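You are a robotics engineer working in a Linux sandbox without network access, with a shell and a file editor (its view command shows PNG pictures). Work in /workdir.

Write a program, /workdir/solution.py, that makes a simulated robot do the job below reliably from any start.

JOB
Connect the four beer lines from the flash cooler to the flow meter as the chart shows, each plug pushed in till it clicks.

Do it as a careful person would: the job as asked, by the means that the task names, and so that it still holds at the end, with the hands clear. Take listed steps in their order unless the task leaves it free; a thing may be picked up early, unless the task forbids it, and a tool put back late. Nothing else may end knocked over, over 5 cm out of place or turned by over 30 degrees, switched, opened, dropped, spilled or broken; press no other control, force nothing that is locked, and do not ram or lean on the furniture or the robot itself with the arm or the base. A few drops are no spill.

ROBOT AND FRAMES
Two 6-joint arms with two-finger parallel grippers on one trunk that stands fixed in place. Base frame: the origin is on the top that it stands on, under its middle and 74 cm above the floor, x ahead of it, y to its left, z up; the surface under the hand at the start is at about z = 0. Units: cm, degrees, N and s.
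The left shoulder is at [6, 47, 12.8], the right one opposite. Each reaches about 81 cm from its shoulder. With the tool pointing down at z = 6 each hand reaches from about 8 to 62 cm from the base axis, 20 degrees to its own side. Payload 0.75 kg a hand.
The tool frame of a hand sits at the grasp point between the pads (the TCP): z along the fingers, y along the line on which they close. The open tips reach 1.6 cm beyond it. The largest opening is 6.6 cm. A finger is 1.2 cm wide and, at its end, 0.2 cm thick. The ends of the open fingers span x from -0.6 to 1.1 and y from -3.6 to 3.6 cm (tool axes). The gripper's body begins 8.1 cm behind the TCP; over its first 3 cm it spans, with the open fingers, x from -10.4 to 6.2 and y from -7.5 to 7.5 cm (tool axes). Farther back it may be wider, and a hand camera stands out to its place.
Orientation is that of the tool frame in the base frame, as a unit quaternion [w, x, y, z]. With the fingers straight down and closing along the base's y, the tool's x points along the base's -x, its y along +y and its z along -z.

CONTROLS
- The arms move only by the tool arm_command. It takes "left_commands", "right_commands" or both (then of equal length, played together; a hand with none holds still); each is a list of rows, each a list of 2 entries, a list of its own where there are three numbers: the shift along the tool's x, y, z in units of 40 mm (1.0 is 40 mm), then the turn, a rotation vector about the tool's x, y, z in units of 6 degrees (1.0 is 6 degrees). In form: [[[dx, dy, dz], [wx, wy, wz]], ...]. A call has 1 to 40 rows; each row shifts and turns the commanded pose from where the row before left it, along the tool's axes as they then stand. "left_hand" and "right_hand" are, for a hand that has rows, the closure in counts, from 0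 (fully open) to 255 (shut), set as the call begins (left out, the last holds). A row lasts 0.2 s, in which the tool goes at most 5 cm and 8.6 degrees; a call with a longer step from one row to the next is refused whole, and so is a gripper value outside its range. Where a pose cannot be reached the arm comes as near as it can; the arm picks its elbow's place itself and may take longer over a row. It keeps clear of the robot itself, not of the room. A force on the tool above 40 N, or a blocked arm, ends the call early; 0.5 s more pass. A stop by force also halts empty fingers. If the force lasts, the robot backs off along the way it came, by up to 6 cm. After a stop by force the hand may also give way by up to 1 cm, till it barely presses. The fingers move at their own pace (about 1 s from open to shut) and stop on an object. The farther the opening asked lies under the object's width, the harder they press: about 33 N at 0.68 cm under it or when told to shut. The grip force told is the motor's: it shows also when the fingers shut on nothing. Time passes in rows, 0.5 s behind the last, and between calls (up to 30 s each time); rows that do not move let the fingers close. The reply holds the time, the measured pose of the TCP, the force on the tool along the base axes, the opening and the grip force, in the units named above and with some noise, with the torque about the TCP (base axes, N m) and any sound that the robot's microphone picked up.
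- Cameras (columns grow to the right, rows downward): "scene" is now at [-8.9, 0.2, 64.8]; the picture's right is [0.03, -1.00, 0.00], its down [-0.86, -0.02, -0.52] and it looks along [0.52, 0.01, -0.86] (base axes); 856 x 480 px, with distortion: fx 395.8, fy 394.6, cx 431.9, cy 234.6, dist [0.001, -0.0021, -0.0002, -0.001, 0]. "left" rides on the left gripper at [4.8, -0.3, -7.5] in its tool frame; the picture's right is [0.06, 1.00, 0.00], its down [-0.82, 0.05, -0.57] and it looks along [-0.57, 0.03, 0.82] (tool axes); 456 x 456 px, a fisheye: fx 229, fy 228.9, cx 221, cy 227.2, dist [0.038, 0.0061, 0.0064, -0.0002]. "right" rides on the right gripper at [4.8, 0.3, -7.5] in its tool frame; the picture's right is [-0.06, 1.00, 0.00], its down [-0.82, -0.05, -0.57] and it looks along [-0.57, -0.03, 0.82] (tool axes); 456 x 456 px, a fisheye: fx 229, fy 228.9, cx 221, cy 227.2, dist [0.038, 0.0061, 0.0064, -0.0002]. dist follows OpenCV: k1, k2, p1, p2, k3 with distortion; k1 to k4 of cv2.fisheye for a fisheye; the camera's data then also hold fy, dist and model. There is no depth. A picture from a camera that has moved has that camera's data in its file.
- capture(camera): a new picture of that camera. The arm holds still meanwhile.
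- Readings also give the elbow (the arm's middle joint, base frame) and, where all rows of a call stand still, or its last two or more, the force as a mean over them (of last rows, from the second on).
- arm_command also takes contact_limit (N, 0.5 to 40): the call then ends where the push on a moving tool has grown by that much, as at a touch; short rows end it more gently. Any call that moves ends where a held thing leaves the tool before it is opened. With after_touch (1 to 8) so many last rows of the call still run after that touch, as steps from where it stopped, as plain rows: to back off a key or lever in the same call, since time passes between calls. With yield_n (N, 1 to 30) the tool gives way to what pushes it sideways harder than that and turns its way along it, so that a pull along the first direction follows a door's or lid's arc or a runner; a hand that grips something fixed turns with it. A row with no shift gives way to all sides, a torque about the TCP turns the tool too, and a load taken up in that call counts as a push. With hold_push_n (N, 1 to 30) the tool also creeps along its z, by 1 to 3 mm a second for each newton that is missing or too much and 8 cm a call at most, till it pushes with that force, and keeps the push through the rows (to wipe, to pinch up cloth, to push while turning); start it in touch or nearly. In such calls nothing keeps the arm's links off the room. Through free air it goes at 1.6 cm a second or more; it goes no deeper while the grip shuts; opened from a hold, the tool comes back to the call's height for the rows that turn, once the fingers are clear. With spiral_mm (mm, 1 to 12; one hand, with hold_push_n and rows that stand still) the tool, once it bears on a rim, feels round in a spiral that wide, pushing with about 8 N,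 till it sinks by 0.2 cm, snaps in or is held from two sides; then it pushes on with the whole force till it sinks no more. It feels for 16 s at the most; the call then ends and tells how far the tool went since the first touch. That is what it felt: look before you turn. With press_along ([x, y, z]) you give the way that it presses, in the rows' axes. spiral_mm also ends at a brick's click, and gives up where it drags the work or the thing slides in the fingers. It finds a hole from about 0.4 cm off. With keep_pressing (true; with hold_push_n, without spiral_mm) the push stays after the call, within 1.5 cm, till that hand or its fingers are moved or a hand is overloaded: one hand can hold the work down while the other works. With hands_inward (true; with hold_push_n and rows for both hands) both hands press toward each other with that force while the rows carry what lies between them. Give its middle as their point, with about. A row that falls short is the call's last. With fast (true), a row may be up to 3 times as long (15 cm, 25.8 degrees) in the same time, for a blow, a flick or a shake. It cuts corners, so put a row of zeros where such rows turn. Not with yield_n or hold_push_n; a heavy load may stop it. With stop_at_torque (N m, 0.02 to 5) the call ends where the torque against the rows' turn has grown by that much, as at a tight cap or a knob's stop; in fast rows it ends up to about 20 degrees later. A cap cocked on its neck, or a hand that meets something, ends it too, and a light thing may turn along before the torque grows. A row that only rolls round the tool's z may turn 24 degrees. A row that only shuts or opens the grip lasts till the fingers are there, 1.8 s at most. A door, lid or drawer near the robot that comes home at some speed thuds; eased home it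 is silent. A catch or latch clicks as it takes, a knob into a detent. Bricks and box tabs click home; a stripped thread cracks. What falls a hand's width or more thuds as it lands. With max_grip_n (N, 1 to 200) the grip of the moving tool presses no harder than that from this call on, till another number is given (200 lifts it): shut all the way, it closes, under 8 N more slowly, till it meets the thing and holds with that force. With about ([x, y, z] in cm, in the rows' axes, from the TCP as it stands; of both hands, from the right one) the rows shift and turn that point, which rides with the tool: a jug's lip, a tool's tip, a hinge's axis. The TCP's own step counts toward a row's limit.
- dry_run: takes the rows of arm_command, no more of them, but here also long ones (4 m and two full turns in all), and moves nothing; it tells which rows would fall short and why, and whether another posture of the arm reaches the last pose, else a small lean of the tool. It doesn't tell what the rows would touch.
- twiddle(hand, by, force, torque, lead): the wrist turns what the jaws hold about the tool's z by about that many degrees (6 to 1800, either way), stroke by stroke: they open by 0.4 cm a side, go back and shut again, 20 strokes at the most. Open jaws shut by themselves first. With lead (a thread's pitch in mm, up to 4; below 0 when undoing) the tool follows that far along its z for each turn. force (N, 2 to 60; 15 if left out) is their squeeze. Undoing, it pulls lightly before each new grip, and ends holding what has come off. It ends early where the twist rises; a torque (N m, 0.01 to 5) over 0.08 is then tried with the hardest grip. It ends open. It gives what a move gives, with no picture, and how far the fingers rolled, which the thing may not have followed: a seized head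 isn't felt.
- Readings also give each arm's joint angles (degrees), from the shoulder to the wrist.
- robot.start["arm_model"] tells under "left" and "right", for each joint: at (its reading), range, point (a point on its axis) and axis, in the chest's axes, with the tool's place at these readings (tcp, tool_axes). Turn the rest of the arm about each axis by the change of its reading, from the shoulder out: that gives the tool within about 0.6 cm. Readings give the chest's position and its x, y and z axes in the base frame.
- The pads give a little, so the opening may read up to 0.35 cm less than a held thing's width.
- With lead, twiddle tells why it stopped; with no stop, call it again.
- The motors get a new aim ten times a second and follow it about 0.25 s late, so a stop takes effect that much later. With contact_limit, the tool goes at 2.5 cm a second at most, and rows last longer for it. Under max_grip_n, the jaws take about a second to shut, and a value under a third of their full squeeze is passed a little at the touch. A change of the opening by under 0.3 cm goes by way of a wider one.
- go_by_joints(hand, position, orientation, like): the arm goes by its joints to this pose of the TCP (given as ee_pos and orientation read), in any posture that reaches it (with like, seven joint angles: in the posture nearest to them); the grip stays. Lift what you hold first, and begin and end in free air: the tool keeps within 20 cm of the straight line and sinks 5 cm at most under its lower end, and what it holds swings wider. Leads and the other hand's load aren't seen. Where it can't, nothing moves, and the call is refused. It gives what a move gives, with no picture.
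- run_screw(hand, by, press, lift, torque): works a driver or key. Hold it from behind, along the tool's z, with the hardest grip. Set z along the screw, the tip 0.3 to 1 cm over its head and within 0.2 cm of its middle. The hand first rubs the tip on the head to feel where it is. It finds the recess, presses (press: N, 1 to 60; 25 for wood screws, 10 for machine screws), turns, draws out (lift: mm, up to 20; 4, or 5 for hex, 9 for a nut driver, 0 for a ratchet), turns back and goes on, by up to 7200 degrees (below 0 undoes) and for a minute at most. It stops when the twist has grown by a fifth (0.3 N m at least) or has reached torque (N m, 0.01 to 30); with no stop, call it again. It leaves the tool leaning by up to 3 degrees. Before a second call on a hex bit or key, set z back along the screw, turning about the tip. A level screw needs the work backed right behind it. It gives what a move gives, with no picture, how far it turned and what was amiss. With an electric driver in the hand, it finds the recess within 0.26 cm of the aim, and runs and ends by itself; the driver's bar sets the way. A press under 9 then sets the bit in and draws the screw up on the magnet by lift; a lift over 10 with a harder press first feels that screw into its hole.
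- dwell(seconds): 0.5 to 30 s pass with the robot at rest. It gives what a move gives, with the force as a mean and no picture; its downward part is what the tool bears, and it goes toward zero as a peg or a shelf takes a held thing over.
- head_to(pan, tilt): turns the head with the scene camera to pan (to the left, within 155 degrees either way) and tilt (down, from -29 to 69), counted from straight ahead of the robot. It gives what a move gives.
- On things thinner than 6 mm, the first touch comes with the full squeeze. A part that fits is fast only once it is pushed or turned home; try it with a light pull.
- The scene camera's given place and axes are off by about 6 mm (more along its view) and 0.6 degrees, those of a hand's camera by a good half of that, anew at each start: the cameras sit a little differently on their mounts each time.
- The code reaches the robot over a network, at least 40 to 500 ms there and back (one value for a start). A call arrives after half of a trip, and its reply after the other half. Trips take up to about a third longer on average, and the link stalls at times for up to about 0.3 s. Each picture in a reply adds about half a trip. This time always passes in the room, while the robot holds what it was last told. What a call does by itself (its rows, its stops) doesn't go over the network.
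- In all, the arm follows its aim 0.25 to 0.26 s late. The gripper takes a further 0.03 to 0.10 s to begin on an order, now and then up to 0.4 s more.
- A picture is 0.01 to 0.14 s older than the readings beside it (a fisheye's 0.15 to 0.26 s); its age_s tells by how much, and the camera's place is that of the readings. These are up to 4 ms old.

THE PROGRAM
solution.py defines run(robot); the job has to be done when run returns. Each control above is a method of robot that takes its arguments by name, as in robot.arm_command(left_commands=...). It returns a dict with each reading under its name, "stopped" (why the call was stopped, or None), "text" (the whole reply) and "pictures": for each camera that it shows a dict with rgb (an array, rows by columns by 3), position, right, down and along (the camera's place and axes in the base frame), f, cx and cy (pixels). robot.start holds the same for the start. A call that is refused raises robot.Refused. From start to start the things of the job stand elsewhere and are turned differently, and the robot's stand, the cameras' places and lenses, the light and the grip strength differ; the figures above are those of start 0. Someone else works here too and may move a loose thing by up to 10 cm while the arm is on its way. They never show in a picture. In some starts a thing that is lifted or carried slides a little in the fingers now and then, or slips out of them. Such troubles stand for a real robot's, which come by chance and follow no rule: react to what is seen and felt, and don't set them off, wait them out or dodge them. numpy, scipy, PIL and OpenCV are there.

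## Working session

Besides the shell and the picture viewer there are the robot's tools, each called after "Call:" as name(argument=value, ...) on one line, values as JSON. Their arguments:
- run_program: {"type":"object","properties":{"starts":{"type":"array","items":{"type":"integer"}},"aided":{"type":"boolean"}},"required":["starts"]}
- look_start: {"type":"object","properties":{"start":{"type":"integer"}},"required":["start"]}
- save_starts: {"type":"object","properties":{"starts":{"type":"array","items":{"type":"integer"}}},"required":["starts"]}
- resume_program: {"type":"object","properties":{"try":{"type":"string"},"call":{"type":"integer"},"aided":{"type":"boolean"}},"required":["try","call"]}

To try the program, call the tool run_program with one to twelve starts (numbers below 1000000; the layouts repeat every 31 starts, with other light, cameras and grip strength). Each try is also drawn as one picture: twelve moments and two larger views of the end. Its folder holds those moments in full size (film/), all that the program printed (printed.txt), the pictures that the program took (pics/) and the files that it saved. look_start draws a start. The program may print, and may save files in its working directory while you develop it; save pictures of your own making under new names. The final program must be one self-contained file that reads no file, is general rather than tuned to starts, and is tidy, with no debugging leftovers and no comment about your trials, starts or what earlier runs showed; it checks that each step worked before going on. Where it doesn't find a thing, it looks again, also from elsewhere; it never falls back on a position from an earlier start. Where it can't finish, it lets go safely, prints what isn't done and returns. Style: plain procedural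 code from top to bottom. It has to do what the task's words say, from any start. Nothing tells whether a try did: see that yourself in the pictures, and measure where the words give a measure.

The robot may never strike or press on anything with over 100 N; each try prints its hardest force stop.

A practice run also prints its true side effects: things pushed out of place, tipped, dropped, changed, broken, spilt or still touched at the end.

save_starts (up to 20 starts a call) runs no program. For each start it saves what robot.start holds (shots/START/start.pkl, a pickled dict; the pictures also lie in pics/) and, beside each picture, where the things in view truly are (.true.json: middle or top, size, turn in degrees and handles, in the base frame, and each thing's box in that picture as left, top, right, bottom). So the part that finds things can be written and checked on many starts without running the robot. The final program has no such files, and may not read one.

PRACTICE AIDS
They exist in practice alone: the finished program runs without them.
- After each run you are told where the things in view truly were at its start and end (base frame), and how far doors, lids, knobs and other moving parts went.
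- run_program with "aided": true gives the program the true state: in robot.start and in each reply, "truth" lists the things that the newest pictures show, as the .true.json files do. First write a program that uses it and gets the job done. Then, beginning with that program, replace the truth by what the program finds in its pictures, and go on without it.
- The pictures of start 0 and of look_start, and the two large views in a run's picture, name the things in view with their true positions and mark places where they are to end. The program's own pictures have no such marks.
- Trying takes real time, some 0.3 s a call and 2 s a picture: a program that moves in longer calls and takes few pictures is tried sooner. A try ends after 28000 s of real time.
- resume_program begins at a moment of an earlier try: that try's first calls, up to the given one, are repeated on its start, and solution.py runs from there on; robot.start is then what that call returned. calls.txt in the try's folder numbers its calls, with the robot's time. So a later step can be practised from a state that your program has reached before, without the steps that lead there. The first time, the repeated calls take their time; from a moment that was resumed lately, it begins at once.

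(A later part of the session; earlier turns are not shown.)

Call:
run_program(starts=[125,127,131,132,133,135,136,137,139,140,145,146])

```text
start 125: the program ran to its end; ended at 1086 s after 402 calls; force stops 0; side effects: none; picture: runs/024_start125/film.png
truly, at the start (base frame, cm): yellow beer line middle [44.2, 11.1, 0.4]; yellow line plug middle [44.0, 40.0, 0.8], turned 29.0 degrees; yellow line plug middle [44.1, -17.8, 0.8], turned -9.0 degrees; red beer line middle [23.1, 26.2, 0.4]; red line plug middle [25.2, 55.2, 0.8], turned 4.0 degrees; red line plug middle [20.6, -2.9, 0.8], turned 7.0 degrees; blue beer line middle [35.5, 29.3, 0.4]; blue line plug middle [37.3, 58.4, 0.8], turned 3.0 degrees; blue line plug middle [33.3, 0.3, 0.8], turned 5.0 degrees; white beer line middle [45.6, 27.5, 0.7]; white line plug middle [49.4, 56.2, 0.8], turned -31.0 degrees; white line plug middle [44.1, -1.4, 0.8], turned -91.0 degrees; header rail middle [25.5, -50.5, 2.3], turned -90.0 degrees; sign foot middle [39.0, -50.5, 1.4], turned -90.0 degrees; yellow name slat middle [31.0, -23.0, 2.9], turned -90.0 degrees; yellow price slat middle [43.0, -26.5, 2.9], turned -90.0 degrees
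truly, at the end (base frame, cm): yellow beer line middle [36.2, 23.5, 2.1]; yellow line plug middle [50.6, 34.8, 5.0], turned 89.0 degrees; yellow line plug middle [50.6, 15.8, 5.0], turned 175.0 degrees; red beer line middle [37.9, 27.3, 2.9]; red line plug middle [50.6, 45.7, 5.0], turned -90.0 degrees; red line plug middle [50.6, 10.3, 5.0], turned -74.0 degrees; blue beer line middle [36.5, 16.7, 2.2]; blue line plug middle [50.6, 29.3, 5.0], turned -88.0 degrees; blue line plug middle [50.6, 4.8, 5.0], turned -91.0 degrees; white beer line middle [40.1, 19.2, 2.1]; white line plug middle [50.6, 40.3, 5.0], turned 91.0 degrees; white line plug middle [50.6, -0.7, 5.0], turned 90.0 degrees; header rail middle [25.5, -50.5, 2.3], turned -90.0 degrees; red name slat middle [25.5, -23.0, 2.9], turned -90.0 degrees; sign foot middle [39.0, -50.5, 1.4], turned -90.0 degrees; yellow name slat middle [31.0, -23.0, 2.9], turned -90.0 degrees
DONE 8 of 8 after 402 calls

start 127: the program ran to its end; ended at 1193 s after 441 calls; force stops 0; side effects: none; picture: runs/024_start127/film.png
truly, at the start (base frame, cm): yellow beer line middle [43.5, 16.7, 0.4]; yellow line plug middle [39.6, 45.4, 0.8], turned 1.0 degrees; yellow line plug middle [46.8, -12.1, 0.8], turned 21.0 degrees; red beer line middle [25.9, 7.3, 0.4]; red line plug middle [24.8, 36.4, 0.8], turned 11.0 degrees; red line plug middle [26.6, -21.9, 0.8], turned 13.0 degrees; blue beer line middle [41.4, 4.0, 0.4]; blue line plug middle [36.8, 32.8, 0.8], turned 7.0 degrees; blue line plug middle [48.0, -24.4, 0.8], turned 5.0 degrees; white beer line middle [46.9, 2.2, 0.6]; white line plug middle [49.1, 30.7, 0.8], turned 161.0 degrees; white line plug middle [42.0, -26.3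, 0.8], turned -5.0 degrees; yellow name slat middle [31.0, -38.0, 2.9], turned -90.0 degrees; blue name slat middle [36.5, -38.0, 2.9], turned -90.0 degrees; red name slat middle [25.5, -38.0, 2.9], turned -90.0 degrees; name slat rest middle [31.0, -38.0, 0.8], turned -90.0 degrees
truly, at the end (base frame, cm): yellow beer line middle [36.6, 6.8, 2.4]; yellow line plug middle [50.6, 19.8, 5.0], turned -77.0 degrees; yellow line plug middle [50.6, 0.8, 5.0], turned 105.0 degrees; red beer line middle [38.3, 11.7, 2.3]; red line plug middle [50.6, 30.8, 5.0], turned -88.0 degrees; red line plug middle [50.7, -4.7, 5.0], turned -91.0 degrees; blue beer line middle [36.9, 2.7, 2.1]; blue line plug middle [50.6, 14.3, 5.0], turned 91.0 degrees; blue line plug middle [50.7, -10.2, 5.0], turned 92.0 degrees; white beer line middle [39.6, 4.4, 2.5]; white line plug middle [50.6, 25.3, 5.0], turned -39.0 degrees; white line plug middle [50.6, -15.7, 5.0], turned -86.0 degrees; tall brush middle [22.8, 59.7, 9.6], turned 83.0 degrees; red name slat middle [25.5, -38.0, 2.9], turned -90.0 degrees; yellow name slat middle [31.0, -38.0, 2.9], turned -90.0 degrees; short brush middle [14.1, 60.6, 7.9], turned 83.0 degrees
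DONE 8 of 8 after 441 calls

start 131: the program ran to its end; ended at 1097 s after 418 calls; force stops 0; side effects: none; picture: runs/024_start131/film.png
truly, at the start (base frame, cm): yellow beer line middle [42.8, 19.3, 0.4]; yellow line plug middle [44.9, 48.3, 0.8], turned 6.0 degrees; yellow line plug middle [40.4, -9.7, 0.8], turned -3.0 degrees; red beer line middle [20.3, 13.7, 0.4]; red line plug middle [21.1, 42.8, 0.8], turned 7.0 degrees; red line plug middle [19.1, -15.5, 0.8], turned 10.0 degrees; blue beer line middle [36.6, 25.7, 0.4]; blue line plug middle [40.1, 54.6, 0.8], turned 1.0 degrees; blue line plug middle [32.6, -3.2, 0.8], turned 3.0 degrees; white beer line middle [43.9, 11.9, 0.5]; white line plug middle [41.8, 40.7, 0.8], turned -14.0 degrees; white line plug middle [46.1, -16.8, 0.8], turned 15.0 degrees; sign foot middle [34.0, -55.5, 1.4], turned -90.0 degrees; header rail middle [20.5, -55.5, 2.3], turned -90.0 degrees; yellow price slat middle [38.0, -31.5, 2.9], turned -90.0 degrees; blue name slat middle [31.5, -28.0, 2.9], turned -90.0 degrees
truly, at the end (base frame, cm): yellow beer line middle [33.3, 16.8, 2.8]; yellow line plug middle [45.6, 29.8, 5.0], turned -89.0 degrees; yellow line plug middle [45.6, 10.7, 5.0], turned 102.0 degrees; red beer line middle [32.9, 22.5, 2.9]; red line plug middle [45.6, 40.7, 5.0], turned -92.0 degrees; red line plug middle [45.6, 5.2, 5.0], turned 72.0 degrees; blue beer line middle [31.6, 12.8, 2.3]; blue line plug middle [45.6, 24.2, 5.0], turned 88.0 degrees; blue line plug middle [45.6, -0.3, 5.0], turned 90.0 degrees; white beer line middle [34.4, 14.6, 2.5]; white line plug middle [45.6, 35.2, 5.0], turned 90.0 degrees; white line plug middle [45.6, -5.8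, 5.0], turned 89.0 degrees; yellow name slat middle [26.0, -28.0, 2.9], turned -90.0 degrees; red name slat middle [20.5, -28.0, 2.9], turned -90.0 degrees; header rail middle [20.5, -55.5, 2.3], turned -90.0 degrees; blue name slat middle [31.5, -28.0, 2.9], turned -90.0 degrees
DONE 8 of 8 after 418 calls

start 132: the program ran to its end; ended at 1621 s after 599 calls; force stops 0; side effects: none; picture: runs/024_start132/film.png
truly, at the start (base frame, cm): yellow beer line middle [40.9, 23.0, 0.4]; yellow line plug middle [42.7, 52.1, 0.8], turned 6.0 degrees; yellow line plug middle [38.6, -6.1, 0.8], turned 7.0 degrees; red beer line middle [25.1, 16.5, 0.4]; red line plug middle [30.6, 45.1, 0.8], turned -3.0 degrees; red line plug middle [19.1, -12.1, 0.8], turned 0.0 degrees; blue beer line middle [31.1, 24.2, 0.4]; blue line plug middle [35.6, 52.9, 0.8], turned -2.0 degrees; blue line plug middle [26.1, -4.6, 0.8], turned 0.0 degrees; white beer line middle [45.0, 1.6, 0.4]; white line plug middle [40.4, 30.3, 0.8], turned -79.0 degrees; white line plug middle [48.1, -27.4, 0.8], turned 17.0 degrees; yellow price slat middle [38.0, -36.5, 2.9], turned -90.0 degrees; blue name slat middle [31.5, -33.0, 2.9], turned -90.0 degrees; yellow name slat middle [26.0, -33.0, 2.9], turned -90.0 degrees; red name slat middle [20.5, -33.0, 2.9], turned -90.0 degrees
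truly, at the end (base frame, cm): yellow beer line middle [32.2, 15.4, 3.0]; yellow line plug middle [45.6, 24.7, 5.0], turned 89.0 degrees; yellow line plug middle [45.6, 5.7, 5.0], turned -86.0 degrees; red beer line middle [32.9, 18.4, 2.5]; red line plug middle [45.6, 35.7, 5.0], turned 78.0 degrees; red line plug middle [45.6, 0.3, 5.0], turned 114.0 degrees; blue beer line middle [33.3, 11.7, 2.9]; blue line plug middle [45.6, 19.3, 5.0], turned 91.0 degrees; blue line plug middle [45.6, -5.2, 5.0], turned 90.0 degrees; white beer line middle [34.5, 9.5, 3.5]; white line plug middle [45.6, 30.3, 5.0], turned -90.0 degrees; white line plug middle [45.5, -10.7, 5.0], turned -90.0 degrees; tall brush middle [17.8, 63.5, 9.6], turned 90.0 degrees; yellow name slat middle [26.0, -33.0, 2.9], turned -90.0 degrees; red name slat middle [20.5, -33.0, 2.9], turned -90.0 degrees; blue name slat middle [31.5, -33.0, 2.9], turned -90.0 degrees
DONE 8 of 8 after 599 calls

start 133: the program ran to its end; ended at 1020 s after 412 calls; force stops 0; side effects: none; picture: runs/024_start133/film.png
truly, at the start (base frame, cm): yellow beer line middle [36.8, 19.6, 0.4]; yellow line plug middle [37.1, 48.8, 0.8], turned 15.0 degrees; yellow line plug middle [35.9, -9.5, 0.8], turned -179.0 degrees; red beer line middle [23.3, 11.2, 0.4]; red line plug middle [19.3, 40.1, 0.8], turned 16.0 degrees; red line plug middle [26.9, -17.7, 0.8], turned 19.0 degrees; blue beer line middle [43.6, 9.0, 0.5]; blue line plug middle [44.5, 34.2, 0.8], turned -152.0 degrees; blue line plug middle [36.4, -17.3, 0.8], turned 5.0 degrees; white beer line middle [41.7, 13.4, 0.4]; white line plug middle [41.8, 42.5, 0.8], turned -4.0 degrees; white line plug middle [41.4,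 -15.8, 0.8], turned 8.0 degrees; red name slat middle [25.5, -33.0, 2.9], turned -90.0 degrees; yellow name slat middle [31.0, -33.0, 2.9], turned -90.0 degrees; blue name slat middle [36.5, -33.0, 2.9], turned -90.0 degrees; name slat rest middle [31.0, -33.0, 0.8], turned -90.0 degrees
truly, at the end (base frame, cm): yellow beer line middle [36.4, 16.0, 2.2]; yellow line plug middle [50.6, 24.8, 5.0], turned -73.0 degrees; yellow line plug middle [50.6, 5.8, 5.0], turned 79.0 degrees; red beer line middle [37.9, 17.1, 2.8]; red line plug middle [50.6, 35.8, 5.0], turned 6.0 degrees; red line plug middle [50.5, 0.3, 5.0], turned -95.0 degrees; blue beer line middle [36.6, 5.3, 2.1]; blue line plug middle [50.6, 19.3, 5.0], turned -90.0 degrees; blue line plug middle [50.6, -5.2, 5.0], turned -100.0 degrees; white beer line middle [39.9, 9.4, 2.1]; white line plug middle [50.6, 30.3, 5.0], turned 86.0 degrees; white line plug middle [50.6, -10.7, 5.0], turned 107.0 degrees; tall brush middle [22.8, 63.5, 9.6], turned 90.0 degrees; red name slat middle [25.5, -33.0, 2.9], turned -90.0 degrees; yellow name slat middle [31.0, -33.0, 2.9], turned -90.0 degrees; short brush middle [14.0, 63.5, 7.9], turned 90.0 degrees
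DONE 8 of 8 after 412 calls

start 135: the program ran to its end; ended at 1010 s after 396 calls; force stops 0; side effects: none; picture: runs/024_start135/film.png
truly, at the start (base frame, cm): yellow beer line middle [35.3, 12.9, 0.5]; yellow line plug middle [33.9, 41.9, 0.8], turned 7.0 degrees; yellow line plug middle [35.0, -16.3, 0.8], turned -170.0 degrees; red beer line middle [25.1, 25.6, 0.4]; red line plug middle [23.8, 54.7, 0.8], turned 11.0 degrees; red line plug middle [25.8, -3.6, 0.8], turned 14.0 degrees; blue beer line middle [36.1, 23.5, 0.4]; blue line plug middle [37.1, 51.8, 0.8], turned 10.0 degrees; blue line plug middle [31.0, -4.8, 0.8], turned 6.0 degrees; white beer line middle [46.1, 22.8, 0.4]; white line plug middle [48.6, 51.8, 0.8], turned 3.0 degrees; white line plug middle [43.0, -6.2, 0.8], turned 3.0 degrees; yellow name slat middle [31.0, -28.0, 2.9], turned -90.0 degrees; red name slat middle [25.5, -28.0, 2.9], turned -90.0 degrees; blue name slat middle [36.5, -28.0, 2.9], turned -90.0 degrees; name slat rest middle [31.0, -28.0, 0.8], turned -90.0 degrees
truly, at the end (base frame, cm): yellow beer line middle [38.1, 14.7, 2.3]; yellow line plug middle [50.5, 29.7, 5.0], turned 93.0 degrees; yellow line plug middle [50.6, 10.7, 5.0], turned -91.0 degrees; red beer line middle [38.3, 22.0, 2.4]; red line plug middle [50.6, 40.7, 5.0], turned 101.0 degrees; red line plug middle [50.6, 5.3, 5.0], turned -101.0 degrees; blue beer line middle [39.4, 11.7, 3.5]; blue line plug middle [50.6, 24.2, 5.0], turned 146.0 degrees; blue line plug middle [50.6, -0.2, 5.0], turned 89.0 degrees; white beer line middle [39.8, 14.3, 2.5]; white line plug middle [50.6, 35.2, 5.0], turned 95.0 degrees; white line plug middle [50.6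, -5.7, 5.0], turned 91.0 degrees; header rail middle [25.5, -55.5, 2.3], turned -90.0 degrees; red name slat middle [25.5, -28.0, 2.9], turned -90.0 degrees; tall brush middle [22.8, 68.5, 9.6], turned 90.0 degrees; yellow name slat middle [31.0, -28.0, 2.9], turned -90.0 degrees
DONE 8 of 8 after 396 calls

start 136: the program ran to its end; ended at 1140 s after 402 calls; force stops 0; side effects: none; picture: runs/024_start136/film.png
truly, at the start (base frame, cm): yellow beer line middle [35.7, 8.5, 0.4]; yellow line plug middle [34.3, 37.6, 0.8], turned 15.0 degrees; yellow line plug middle [36.6, -20.6, 0.8], turned 13.0 degrees; red beer line middle [24.2, 7.0, 0.4]; red line plug middle [24.1, 36.1, 0.8], turned 9.0 degrees; red line plug middle [23.9, -22.2, 0.8], turned 12.0 degrees; blue beer line middle [32.0, 6.9, 0.4]; blue line plug middle [30.4, 36.0, 0.8], turned 10.0 degrees; blue line plug middle [33.1, -22.2, 0.8], turned 12.0 degrees; white beer line middle [44.7, 11.8, 0.4]; white line plug middle [48.3, 40.7, 0.8], turned 0.0 degrees; white line plug middle [40.6, -17.1, 0.8], turned 1.0 degrees; blue name slat middle [36.5, -38.0, 2.9], turned -90.0 degrees; yellow name slat middle [31.0, -38.0, 2.9], turned -90.0 degrees; red name slat middle [25.5, -38.0, 2.9], turned -90.0 degrees; name slat rest middle [31.0, -38.0, 0.8], turned -90.0 degrees
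truly, at the end (base frame, cm): yellow beer line middle [36.5, 7.7, 2.1]; yellow line plug middle [50.6, 19.8, 5.0], turned 66.0 degrees; yellow line plug middle [50.6, 0.7, 5.0], turned -90.0 degrees; red beer line middle [37.9, 12.6, 2.7]; red line plug middle [50.5, 30.7, 5.0], turned 115.0 degrees; red line plug middle [50.6, -4.7, 5.0], turned -80.0 degrees; blue beer line middle [36.6, 0.4, 2.3]; blue line plug middle [50.6, 14.3, 5.0], turned 125.0 degrees; blue line plug middle [50.6, -10.2, 5.0], turned -113.0 degrees; white beer line middle [39.9, 4.2, 2.1]; white line plug middle [50.6, 25.2, 5.0], turned -147.0 degrees; white line plug middle [50.6, -15.7, 5.0], turned -92.0 degrees; tall brush middle [22.8, 59.7, 9.6], turned 83.0 degrees; red name slat middle [25.5, -38.0, 2.9], turned -90.0 degrees; yellow name slat middle [31.0, -38.0, 2.9], turned -90.0 degrees; short brush middle [14.1, 60.6, 7.9], turned 83.0 degrees
DONE 8 of 8 after 402 calls

start 137: the program ran to its end; ended at 1060 s after 433 calls; force stops 0; side effects: none; picture: runs/024_start137/film.png
truly, at the start (base frame, cm): yellow beer line middle [44.4, 26.6, 0.4]; yellow line plug middle [47.9, 55.2, 0.8], turned 38.0 degrees; yellow line plug middle [43.3, -2.1, 0.8], turned 0.0 degrees; red beer line middle [24.7, 14.9, 0.4]; red line plug middle [22.5, 44.0, 0.8], turned 13.0 degrees; red line plug middle [26.4, -14.2, 0.8], turned 16.0 degrees; blue beer line middle [34.6, 18.6, 0.4]; blue line plug middle [37.6, 47.6, 0.8], turned 1.0 degrees; blue line plug middle [31.1, -10.3, 0.8], turned 2.0 degrees; white beer line middle [47.8, 20.7, 0.5]; white line plug middle [41.1, 48.7, 0.8], turned -3.0 degrees; white line plug middle [44.5, -7.3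, 0.8], turned -17.0 degrees; yellow name slat middle [31.0, -28.0, 2.9], turned -90.0 degrees; red name slat middle [25.5, -28.0, 2.9], turned -90.0 degrees; blue name slat middle [36.5, -28.0, 2.9], turned -90.0 degrees; name slat rest middle [31.0, -28.0, 0.8], turned -90.0 degrees
truly, at the end (base frame, cm): yellow beer line middle [41.4, 18.6, 4.1]; yellow line plug middle [50.6, 29.7, 5.0], turned -88.0 degrees; yellow line plug middle [50.6, 10.7, 5.0], turned 90.0 degrees; red beer line middle [38.1, 22.0, 2.5]; red line plug middle [50.6, 40.8, 5.0], turned -87.0 degrees; red line plug middle [50.6, 5.3, 5.0], turned 88.0 degrees; blue beer line middle [37.0, 13.4, 2.0]; blue line plug middle [50.5, 24.3, 5.0], turned -73.0 degrees; blue line plug middle [50.6, -0.2, 5.0], turned 96.0 degrees; white beer line middle [39.7, 14.5, 2.1]; white line plug middle [50.6, 35.2, 5.0], turned 85.0 degrees; white line plug middle [50.6, -5.7, 5.0], turned 94.0 degrees; header rail middle [25.5, -55.5, 2.3], turned -90.0 degrees; red name slat middle [25.5, -28.0, 2.9], turned -90.0 degrees; yellow name slat middle [31.0, -28.0, 2.9], turned -90.0 degrees; tall brush middle [22.8, 68.5, 9.6], turned 90.0 degrees
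DONE 8 of 8 after 433 calls

start 139: the program ran to its end; ended at 1189 s after 483 calls; force stops 0; side effects: none; picture: runs/024_start139/film.png
truly, at the start (base frame, cm): yellow beer line middle [36.0, 19.4, 0.4]; yellow line plug middle [32.6, 48.4, 0.8], turned 19.0 degrees; yellow line plug middle [39.0, -9.6, 0.8], turned 17.0 degrees; red beer line middle [16.4, 6.6, 0.4]; red line plug middle [16.3, 35.7, 0.8], turned 9.0 degrees; red line plug middle [16.1, -22.6, 0.8], turned 12.0 degrees; blue beer line middle [21.8, 10.4, 0.4]; blue line plug middle [21.2, 39.5, 0.8], turned 8.0 degrees; blue line plug middle [21.8, -18.8, 0.8], turned 9.0 degrees; white beer line middle [43.0, 0.9, 0.4]; white line plug middle [39.7, 29.8, 0.8], turned 14.0 degrees; white line plug middle [45.9, -28.1, 0.8], turned 15.0 degrees; yellow price slat middle [38.0, -36.5, 2.9], turned -90.0 degrees; blue name slat middle [31.5, -33.0, 2.9], turned -90.0 degrees; yellow name slat middle [26.0, -33.0, 2.9], turned -90.0 degrees; red name slat middle [20.5, -33.0, 2.9], turned -90.0 degrees
truly, at the end (base frame, cm): yellow beer line middle [31.5, 13.1, 2.0]; yellow line plug middle [45.6, 24.7, 5.0], turned -85.0 degrees; yellow line plug middle [45.6, 5.7, 5.0], turned 94.0 degrees; red beer line middle [33.0, 17.6, 2.7]; red line plug middle [45.6, 35.8, 5.0], turned 86.0 degrees; red line plug middle [45.6, 0.3, 5.0], turned 95.0 degrees; blue beer line middle [31.5, 5.5, 2.3]; blue line plug middle [45.6, 19.3, 5.0], turned -74.0 degrees; blue line plug middle [45.6, -5.2, 5.0], turned -95.0 degrees; white beer line middle [34.7, 9.4, 2.3]; white line plug middle [45.5, 30.2, 5.0], turned -68.0 degrees; white line plug middle [45.6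, -10.7, 5.0], turned -92.0 degrees; tall brush middle [17.8, 63.5, 9.6], turned 90.0 degrees; yellow name slat middle [26.0, -33.0, 2.9], turned -90.0 degrees; red name slat middle [20.5, -33.0, 2.9], turned -90.0 degrees; blue name slat middle [31.5, -33.0, 2.9], turned -90.0 degrees
DONE 8 of 8 after 483 calls

start 140: the program ran to its end; ended at 935 s after 376 calls; force stops 0; side effects: none; picture: runs/024_start140/film.png
truly, at the start (base frame, cm): yellow beer line middle [37.2, 11.9, 0.4]; yellow line plug middle [42.1, 40.5, 0.8], turned -22.0 degrees; yellow line plug middle [37.4, -17.2, 0.8], turned 2.0 degrees; red beer line middle [22.7, 7.0, 0.4]; red line plug middle [22.8, 36.1, 0.8], turned 8.0 degrees; red line plug middle [22.1, -22.2, 0.8], turned 11.0 degrees; blue beer line middle [32.7, 22.3, 0.4]; blue line plug middle [33.6, 51.4, 0.8], turned -14.0 degrees; blue line plug middle [31.4, -6.8, 0.8], turned -8.0 degrees; white beer line middle [44.0, 8.1, 0.4]; white line plug middle [45.5, 37.2, 0.8], turned -10.0 degrees; white line plug middle [45.0, -21.1, 0.8], turned 13.0 degrees; yellow name slat middle [31.0, -33.0, 2.9], turned -90.0 degrees; red name slat middle [25.5, -33.0, 2.9], turned -90.0 degrees; blue name slat middle [36.5, -33.0, 2.9], turned -90.0 degrees; name slat rest middle [31.0, -33.0, 0.8], turned -90.0 degrees
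truly, at the end (base frame, cm): yellow beer line middle [36.3, 13.6, 2.0]; yellow line plug middle [50.6, 24.8, 5.0], turned 89.0 degrees; yellow line plug middle [50.6, 5.7, 5.0], turned -89.0 degrees; red beer line middle [38.0, 17.6, 2.8]; red line plug middle [50.6, 35.7, 5.0], turned 92.0 degrees; red line plug middle [50.6, 0.3, 5.0], turned 87.0 degrees; blue beer line middle [36.3, 6.0, 2.5]; blue line plug middle [50.5, 19.3, 5.0], turned -55.0 degrees; blue line plug middle [50.6, -5.3, 5.0], turned 109.0 degrees; white beer line middle [39.9, 9.4, 2.1]; white line plug middle [50.6, 30.2, 5.0], turned 91.0 degrees; white line plug middle [50.6, -10.8, 5.0], turned 84.0 degrees; tall brush middle [22.8, 63.5, 9.6], turned 90.0 degrees; red name slat middle [25.5, -33.0, 2.9], turned -90.0 degrees; yellow name slat middle [31.0, -33.0, 2.9], turned -90.0 degrees; short brush middle [14.0, 63.5, 7.9], turned 90.0 degrees
DONE 8 of 8 after 376 calls

start 145: the program ran to its end; ended at 1172 s after 392 calls; force stops 0; side effects: none; picture: runs/024_start145/film.png
truly, at the start (base frame, cm): 
truly, at the end (base frame, cm): yellow beer line middle [33.2, 9.4, 2.5]; yellow line plug middle [45.6, 24.8, 5.0], turned 139.0 degrees; yellow line plug middle [45.6, 5.8, 5.0], turned -91.0 degrees; red beer line middle [32.9, 17.0, 3.2]; red line plug middle [45.5, 35.7, 5.0], turned 98.0 degrees; red line plug middle [45.6, 0.3, 5.0], turned -102.0 degrees; blue beer line middle [31.8, 9.5, 2.6]; blue line plug middle [45.6, 19.3, 5.0], turned 88.0 degrees; blue line plug middle [45.6, -5.2, 5.0], turned 91.0 degrees; white beer line middle [34.4, 9.8, 2.5]; white line plug middle [45.6, 30.3, 5.0], turned -91.0 degrees; white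 line plug middle [45.6, -10.7, 5.0], turned 91.0 degrees; tall brush middle [17.8, 63.5, 9.6], turned 90.0 degrees; yellow name slat middle [26.0, -33.0, 2.9], turned -90.0 degrees; red name slat middle [20.5, -33.0, 2.9], turned -90.0 degrees; blue name slat middle [31.5, -33.0, 2.9], turned -90.0 degrees
DONE 8 of 8 after 392 calls

start 146: the program ran to its end; ended at 5955 s after 2629 calls; force stops 0; side effects: none; picture: runs/024_start146/film.png
truly, at the start (base frame, cm): yellow beer line middle [38.8, 5.9, 0.5]; yellow line plug middle [32.6, 34.1, 0.8], turned 29.0 degrees; yellow line plug middle [42.9, -22.8, 0.8], turned -21.0 degrees; red beer line middle [16.8, 10.8, 0.4]; red line plug middle [21.0, 39.6, 0.8], turned 0.0 degrees; red line plug middle [12.2, -18.1, 0.8], turned 3.0 degrees; blue beer line middle [27.7, 15.1, 0.4]; blue line plug middle [32.6, 43.8, 0.8], turned 8.0 degrees; blue line plug middle [22.3, -13.6, 0.8], turned 12.0 degrees; white beer line middle [35.5, 11.1, 0.4]; white line plug middle [37.2, 39.5, 0.8], turned 11.0 degrees; white line plug middle [33.1, -17.5, 0.8], turned -5.0 degrees; yellow price slat middle [38.0, -36.5, 2.9], turned -90.0 degrees; blue name slat middle [31.5, -33.0, 2.9], turned -90.0 degrees; yellow name slat middle [26.0, -33.0, 2.9], turned -90.0 degrees; red name slat middle [20.5, -33.0, 2.9], turned -90.0 degrees
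truly, at the end (base frame, cm): yellow beer line middle [31.6, 12.8, 2.4]; yellow line plug middle [45.6, 24.7, 5.0], turned -89.0 degrees; yellow line plug middle [45.6, 5.8, 5.0], turned -93.0 degrees; red beer line middle [33.0, 18.0, 2.5]; red line plug middle [45.6, 35.7, 5.0], turned -89.0 degrees; red line plug middle [45.6, 0.3, 5.0], turned -91.0 degrees; blue beer line middle [29.6, 6.0, 2.0]; blue line plug middle [37.2, 11.5, 1.3], turned -129.0 degrees; blue line plug middle [45.6, -5.2, 5.0], turned 90.0 degrees; white beer line middle [31.8, 8.0, 2.3]; white line plug middle [22.8, 32.8, 0.9], turned 4.0 degrees; white line plug middle [45.6, -10.7, 5.0], turned -100.0 degrees; tall brush middle [17.8, 63.5, 9.6], turned 90.0 degrees; yellow name slat middle [26.0, -33.0, 2.9], turned -90.0 degrees; red name slat middle [20.5, -33.0, 2.9], turned -90.0 degrees; blue name slat middle [31.5, -33.0, 2.9], turned -90.0 degrees
Not done: the white line is not plugged into the cooler.
Not done: the blue line is not plugged into the cooler.
DONE 6 of 8 after 2629 calls
```

```bash
cd /workdir; python3 dev/sum.py 024 | sed 's/ in click$/ ./; s/ noclick PUSH_AGAIN@[0-9]*/ ~/g' | grep -v '[0-9] \.$' | cut -c1-260; ls -la runs/024_start146
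```

```text
## 024_start125
67 yel cL  (44,39) 80/45/-20 in noclick click
166 yel mR MOVE (45,-13) -70/25/10 moveFAIL@189
## 024_start127
25 whi cR PULL (45,-2) 80/5/-20
183 yel mL PULL (48,-0) -60/25/20
251 yel mL  (35,-4) -20/33/0 in @289the arm was blocked; the command noclick click
348 red cL  (25,37) 90/45/0 shake miss .
## 024_start131
25 yel cL MOVE (45,47) -90/25/20
267 whi mL MOVE (45,2) -60/25/20
334 whi mL  (38,-5) -100/22/20 shake .
## 024_start132
329  None
332  None
335 whi cL MOVE (34,-11) 0/25/-20 noaim pickFAILED w 2.58 FAILED
346  None
349  None
352  None
355  None
358 whi cL PULL (41,27) -20/45/10 noaim pickFAILED w 2.54 FAILED
367  None
370  None
373  None
376  None
379 whi cL PULL (41,27) -20/45/10 noaim pickFAILED w 2.56 FAILED
388  None
391  None
394  None
397  None
400 whi cL PULL (40,27) -20/25/20 noaim pickFAILED w 2.56 FAILED
409  None
412  None
415  None
418  None
421 whi cR PULL (27,-2) 70/5/0 moveFAIL@437 FAILED
445 whi cL  (24,20) 100/45/10 nofit@459 pickFAILED w 1.53 FAILED
465 whi cL MOVE (24,20) 100/5/0
491 whi cL  (17,28) 100/45/10 pickFAILED w 1.53 FAILED
511 whi cL  (18,28) 110/45/20 shake miss shake miss shake miss shake miss .
## 024_start133
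25 blu cL MOVE (45,34) -60/45/0
136 yel cL  (38,48) 90/45/0 shake miss .
314 red mR  (28,-18) -80/22/0 in @351the arm was blocked; the command noclick click
## 024_start135
25 whi cL MOVE (48,49) -100/5/10
## 024_start136
25 whi cL MOVE (48,40) -100/5/10 noaim pickFAILED w 2.59 FAILED
34 whi cL MOVE (48,40) -100/25/20
## 024_start137
25 yel cL MOVE (48,55) 90/5/0
94 whi mR MOVE (45,-8) 70/25/0
247 blu mL  (32,-10) -100/45/10 in @286the arm was blocked; the command noclick click
## 024_start139
28 whi cL MOVE (40,31) 100/5/-20
54 yel mL  (40,-7) -80/22/10 shake miss shake .
106 whi mR  (48,-24) -80/22/20 shake miss shake miss shake in noclick click
272 blu mR  (23,-19) -90/22/0 shake .
316 blu cL  (22,39) 80/45/0 shake .
406 red mL  (17,-7) -100/33/0 shake miss shake miss shake miss shake .
## 024_start140
325 red mL  (22,-9) -100/22/0 shake miss .
## 024_start145
153 whi cL MOVE (42,38) -90/45/10
## 024_start146
25 yel mR  (42,-21) -80/22/20 shake .
70 whi cL  (37,40) 100/45/-20 noaim pickFAILED w 2.61 FAILED
79 whi cL  (37,40) 100/45/-20 shake miss shake miss shake miss shake miss shake miss enterFAIL FAILED
175 yel cL  (34,39) 70/45/0 shake miss shake miss shake miss shake miss shake miss shake miss shake miss shake miss enterFAIL FAILED
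340 yel cL  (32,27) 0/45/0 shake miss shake miss shake miss shake miss shake miss enterFAIL FAILED
436 blu cL  (32,45) 80/45/0 shake miss shake miss shake miss shake miss shake miss shake miss shake miss shake miss enterFAIL FAILED
561 blu cL  (41,22) -40/45/20 shake miss shake miss shake miss shake miss shake miss shake miss shake miss shake miss enterFAIL FAILED
769 blu cL MOVE (36,23) -20/25/10
795 blu cL  (35,18) -10/45/0 shake miss shake miss shake miss shake miss shake miss shake miss shake miss shake miss enterFAIL FAILED
962 yel cL MOVE (30,30) 30/25/-10
988 yel cL  (30,39) 60/45/0 shake miss shake miss shake miss shake miss shake miss shake miss shake miss shake miss enterFAIL FAILED
1111 whi cL MOVE (17,32) 70/25/0
1137 whi cL  (21,32) 50/45/0 shake miss shake miss shake miss shake miss shake miss shake miss shake miss shake miss enterFAIL FAILED
1260 blu cL  (32,22) 20/45/0 shake miss shake miss shake miss shake miss shake miss shake miss shake miss shake miss enterFAIL FAILED
1431 whi cL  (22,36) 80/45/0 noaim pickFAILED w 2.54 FAILED
1440 blu cL MOVE (35,12) -80/25/10
1466 blu cL  (39,12) -30/45/10 shake miss shake miss shake miss shake miss shake miss shake miss shake miss shake miss enterFAIL FAILED
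1589 whi cL MOVE (22,36) 80/25/10
1615 blu cL  (25,15) -80/45/0 pickFAILED w 1.45 FAILED
1635 whi cL  (15,33) 100/45/10 noaim pickFAILED w 2.57 FAILED
1644 whi cL  (15,33) 100/45/10 noaim pickFAILED w 2.54 FAILED
1653 whi cL MOVE (25,13) -70/25/-10 noaim pickFAILED w 2.55 FAILED
1662 whi cL PULL (21,21) -60/5/20
1688 whi cL  (26,41) 110/45/0 shake miss shake miss shake miss shake miss shake miss shake miss shake miss shake miss enterFAIL FAILED
1811 whi cL  (32,30) 10/45/0 shake miss shake miss shake miss shake miss shake miss enterFAIL FAILED
1907 blu cL MOVE (24,14) -90/25/-10
1933 blu cL  (36,13) -60/45/0 noaim pickFAILED w 2.54 FAILED
1942 blu cL  (36,13) -60/45/0 noaim pickFAILED w 2.58 FAILED
1951 whi cL MOVE (19,6) 60/5/10
1977 whi cL MOVE (17,28) -30/5/20
2003 whi cL  (20,32) 120/45/20 noaim pickFAILED w 2.56 FAILED
2012 whi cL  (20,32) 120/45/20 noaim pickFAILED w 2.57 FAILED
2021 whi cR PULL (33,1) 110/25/-10 moveFAIL@2037 FAILED
2046 whi cL PULL (23,28) -40/5/-10
2074 whi cL  (25,33) 130/45/10 noaim pickFAILED w 2.59 FAILED
2083 whi cL  (25,33) 130/45/10 noaim pickFAILED w 2.60 FAILED
2092 whi cL MOVE (25,33) 130/5/30
2118 whi cL  (19,32) 120/45/20 shake miss shake miss shake miss shake miss shake miss shake miss shake miss shake miss enterFAIL FAILED
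2243 whi cL  (30,36) 70/45/0 shake miss shake miss shake miss shake miss shake miss shake miss shake miss shake miss enterFAIL FAILED
2366 whi cL MOVE (32,30) 10/5/-10
2392 whi cL  (20,33) 100/45/10 shake miss shake miss shake miss shake miss shake miss shake miss shake miss shake miss enterFAIL FAILED
2515 whi cL  (29,36) 70/45/0 noaim pickFAILED w 2.57 FAILED
2524 whi cL MOVE (29,36) 70/5/-10 ~ ~ @2582the arm was blocked; the command ~ ~ ~ @2623the arm was blocked; the command ~
total 61000
drwxr-xr-x  4 agent agent     4096 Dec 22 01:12 .
drwxr-xr-x 71 agent agent     4096 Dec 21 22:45 ..
-rw-r--r--  1 agent agent    65789 Jan  1  1970 calls.txt
drwxr-xr-x  2 agent agent     4096 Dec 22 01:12 film
-rw-r--r--  1 agent agent  1407911 Jan  1  1970 film.png
-rw-r--r--  1 agent agent 60708926 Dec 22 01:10 log.pkl
-rw-r--r--  1 agent agent   152307 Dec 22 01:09 log.txt
drwxr-xr-x  2 agent agent    20480 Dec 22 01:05 pics
-rw-r--r--  1 agent agent      142 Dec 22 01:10 printed.txt
-rw-r--r--  1 agent agent    75152 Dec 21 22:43 solution.py
```

```bash
cd /workdir; f(){ echo "## $1"; awk -v a=$2 -v b=$3 '$1>=a && $1<=b' runs/024_start$1/log.txt | grep -v "loose_plugs\|fit_plug\|bring_tip\|levelled\|press f [34] " | cut -c1-150; }; f 146 0 24;  f 146 94 170; grep -n "camera_offset" runs/02[34]*/log.txt | sed 's/runs.//; s/.log.txt//' | awk '{k=substr($1,1,12); $1="";$2="";$3="";$4=""; a[k]=a[k] $0} END{for(k in a) print k, a[k]}' | tr -s ' ' | sort
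```

```text
## 146
   1    0 camera_offset ([-0.42  0.12  0.32], 0.63)
   3    2 camera_offset ([-0.42  0.08  0.35], 0.65)
   4    2 camera_offset ([-0.69  0.02  0.51], 0.65)
   6    4 camera_offset ([-0.69  0.06  0.49], 0.67)
   9    7 rows_in_scene {cooler: [48.25 27.25  5.  ], meter: [48. -3.  5.]}
  12   16 fit_row ([45.76 28.32  6.86], ypr[ 6.9  0.  -2.9])
  15   24 fit_row ([45.92 -1.98  3.92], ypr[ 3.6  0.  -3.1])
  21   58 fit_row ([46.12 -1.24  5.5 ], ypr[ 4.6  0.  -3. ])
## 146
  99  283 held_plug q 0.42 offset [ 1.3  -0.02 -1.54] in-hand ypr[-1.2  1.4  9.1] w 1.54 tip [41.26 30.46  5.57]
  99  283 fit_socket [45.33 31.95  9.04]
 102  294 touch True at [42.11 31.49  9.62  6.11 44.61  0.1 ]
 104  295 held_plug q 0.48 offset [ 1.39 -0.02 -1.61] in-hand ypr[-1.1 -0.1 12.3] w 1.54 tip [46.48 31.9   8.03]
 104  295 fit_socket [46.49 31.78 10.66]
 111  305 press f 0 off [-0.33 -0.15 -0.13] F [-9.1  1.9  1.6] w 1.54 tcp [42.1  31.27 12.21  6.3  44.36  0.28]
 113  312 press f 5 off [-0.38 -0.04 -0.35] F [-18.6   2.8   0.9] w 1.53 tcp [42.12 31.37 12.    6.58 44.24  0.05]
 113  312 slide_in False off [-0.02  0.01 -0.36]
 120  320 press f 0 off [-0.31 -0.24 -0.18] F [-9.2  2.8  0.1] w 1.53 tcp [42.12 31.23 12.14  5.56 44.27  0.59]
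 122  327 press f 5 off [-0.38 -0.16 -0.3 ] F [-12.8   1.6  -0.3] w 1.53 tcp [42.13 31.29 12.04  5.86 44.02  0.72]
 122  327 slide_in False off [-0.01 -0.1  -0.34]
 127  335 touch True at [42.11 31.17 11.16  6.2  44.62  0.31]
 129  336 held_plug q 0.51 offset [ 1.16 -0.01 -1.5 ] in-hand ypr[-1.  -1.2 16.2] w 1.53 tip [46.26 31.65  9.73]
 129  336 fit_socket None
 134  345 touch True at [42.09 30.97 11.07  5.84 44.77  0.32]
 136  346 held_plug q 0.52 offset [ 1.18  0.01 -1.51] in-hand ypr[-1.1 -1.3 18. ] w 1.53 tip [46.25 31.41  9.66]
 136  346 fit_socket [46.16 32.18 11.69]
 143  357 press f 0 off [-0.2  -0.05 -0.1 ] F [-7.9  1.4  0.7] w 1.53 tcp [42.11 31.72 13.14  6.31 44.51  0.27]
 145  364 press f 5 off [-0.39  0.05 -0.44] F [-14.5   1.2   0.9] w 1.53 tcp [42.14 31.84 12.82  6.35 44.26  0.39]
 145  364 slide_in False off [ 0.13  0.08 -0.43]
 152  372 press f 0 off [-0.15 -0.04 -0.07] F [-6.4  1.8  0.5] w 1.53 tcp [42.11 32.02 13.13  6.31 44.77  0.26]
 154  379 press f 5 off [-0.37 -0.16 -0.34] F [-14.7   1.9  -1.1] w 1.53 tcp [42.16 31.97 12.9   5.96 44.24  0.05]
 154  379 slide_in False off [ 0.18 -0.07 -0.34]
 161  387 press f 0 off [-0.22 -0.1  -0.11] F [-5.7  1.4 -0.2] w 1.53 tcp [42.12 31.47 13.14  6.21 44.35  0.07]
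 163  394 press f 5 off [-0.36 -0.08 -0.49] F [-14.7   1.3  -0.4] w 1.53 tcp [42.16 31.49 12.8   6.47 43.89  0.11]
 163  394 slide_in False off [ 0.11 -0.02 -0.49]
 165  397 enter_socket None
 168  411 touch True at [30.18 31.45  2.3   6.67 44.51  0.25]
023_start103 ([ 0.2 0.25 -0.54], 0.71) ([ 0.2 0.23 -0.52], 0.73) ([-0.12 0.04 -0.28], 0.73) ([-0.06 0.06 -0.27], 0.69)
023_start110 ([ 0.77 -0.13 -1.04], 0.66) ([ 0.77 -0.09 -0.97], 0.73) ([ 0.18 -0.12 -0.21], 0.66) ([ 0.13 -0.05 -0.21], 0.74)
023_start112 ([ 0.02 0.16 -0.19], 0.66) ([-0.02 0.12 -0.25], 0.70) ([-0.23 -0.2 -0.69], 0.68) ([-0.24 -0.2 -0.71], 0.62)
023_start113 ([-0.48 0.18 0.24], 0.64) ([-0.51 0.17 0.22], 0.68) ([ 0.19 -0.23 -0.42], 0.65) ([ 0.2 -0.22 -0.44], 0.73)
023_start119 ([ 0.39 -0.27 -0.14], 0.65) ([ 0.39 -0.25 -0.14], 0.70) ([ 0.44 -0.15 -0.44], 0.64) ([ 0.4 -0.12 -0.39], 0.65)
023_start120 ([-0.02 0.28 -0.12], 0.70) ([-0.03 0.26 -0.14], 0.73) ([-0.32 -0.06 0.19], 0.67) ([-0.33 0. 0.2 ], 0.64)
023_start121 ([0.1 0.03 0.26], 0.54) ([0.1 0.02 0.23], 0.70) ([-0.05 0.49 -0.31], 0.65) ([-0.05 0.47 -0.27], 0.71)
023_start93: ([0.06 0.21 0.01], 0.65) ([0.06 0.23 0.01], 0.74) ([ 0.15 0.2 -0.95], 0.68) ([ 0.15 0.22 -0.94], 0.73)
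023_start95: ([-0.33 -0.4 0.36], 0.63) ([-0.31 -0.38 0.34], 0.71) ([-0.01 0.17 -0.25], 0.69) ([-0.01 0.19 -0.24], 0.70)
023_start97: ([ 0.27 -0.15 0.14], 0.63) ([ 0.26 -0.14 0.11], 0.66) ([-0.17 -0.01 0.02], 0.72) ([-0.17 -0.06 0.01], 0.68)
024_start125 ([-0.19 0.27 -0.15], 0.68) ([-0.25 0.25 -0.09], 0.70) ([-0.09 -0.23 0.27], 0.73) ([-0.11 -0.2 0.28], 0.72)
024_start127 ([ 0.12 -0.23 -0. ], 0.55) ([ 0.09 -0.26 -0.03], 0.67) ([-0.44 -0.07 -0.4 ], 0.60) ([-0.48 -0.07 -0.4 ], 0.63)
024_start131 ([-0.14 0.32 0.47], 0.54) ([-0.13 0.33 0.48], 0.65) ([-0.16 0.05 -0.5 ], 0.69) ([-0.16 0.09 -0.59], 0.68)
024_start132 ([0.06 0.33 0.21], 0.55) ([0.06 0.33 0.25], 0.73) ([-0.58 0.2 0.03], 0.63) ([-0.6 0.22 0.01], 0.69)
024_start133 ([-0.05 0.08 0.46], 0.62) ([-0.09 0.08 0.45], 0.75) ([ 0.23 -0.31 -0.36], 0.74) ([ 0.24 -0.33 -0.39], 0.70)
024_start135 ([-0.33 0.51 0. ], 0.62) ([-0.36 0.52 0.01], 0.66) ([ 0.05 -0.24 0.08], 0.74) ([ 0.06 -0.25 0.09], 0.67)
024_start136 ([ 0.12 -0.31 0.02], 0.60) ([ 0.11 -0.25 0.02], 0.64) ([-0.55 -0.01 0.58], 0.69) ([-0.56 -0.05 0.61], 0.64)
024_start137 ([ 0.21 0.06 -0.08], 0.64) ([ 0.2 0.06 -0.09], 0.69) ([ 0.12 0.11 -0.13], 0.72) ([ 0.12 0.14 -0.15], 0.66)
024_start139 ([ 0.41 0.01 -0.2 ], 0.70) ([ 0.38 -0.01 -0.17], 0.70) ([-0.29 -0.03 -0.04], 0.71) ([-0.3 -0.07 0.03], 0.76)
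024_start140 ([ 0.49 0.23 -0.64], 0.71) ([ 0.49 0.27 -0.63], 0.72) ([ 0.38 -0.06 -0.14], 0.72) ([ 0.37 -0.05 -0.13], 0.68)
024_start145 ([-0.05 -0.09 -0.54], 0.64) ([-0.13 -0.1 -0.53], 0.66) ([-0.09 0.12 0.18], 0.66) ([-0.08 0.13 0.12], 0.73)
024_start146 ([-0.42 0.12 0.32], 0.63) ([-0.42 0.08 0.35], 0.65) ([-0.69 0.02 0.51], 0.65) ([-0.69 0.06 0.49], 0.67)
```

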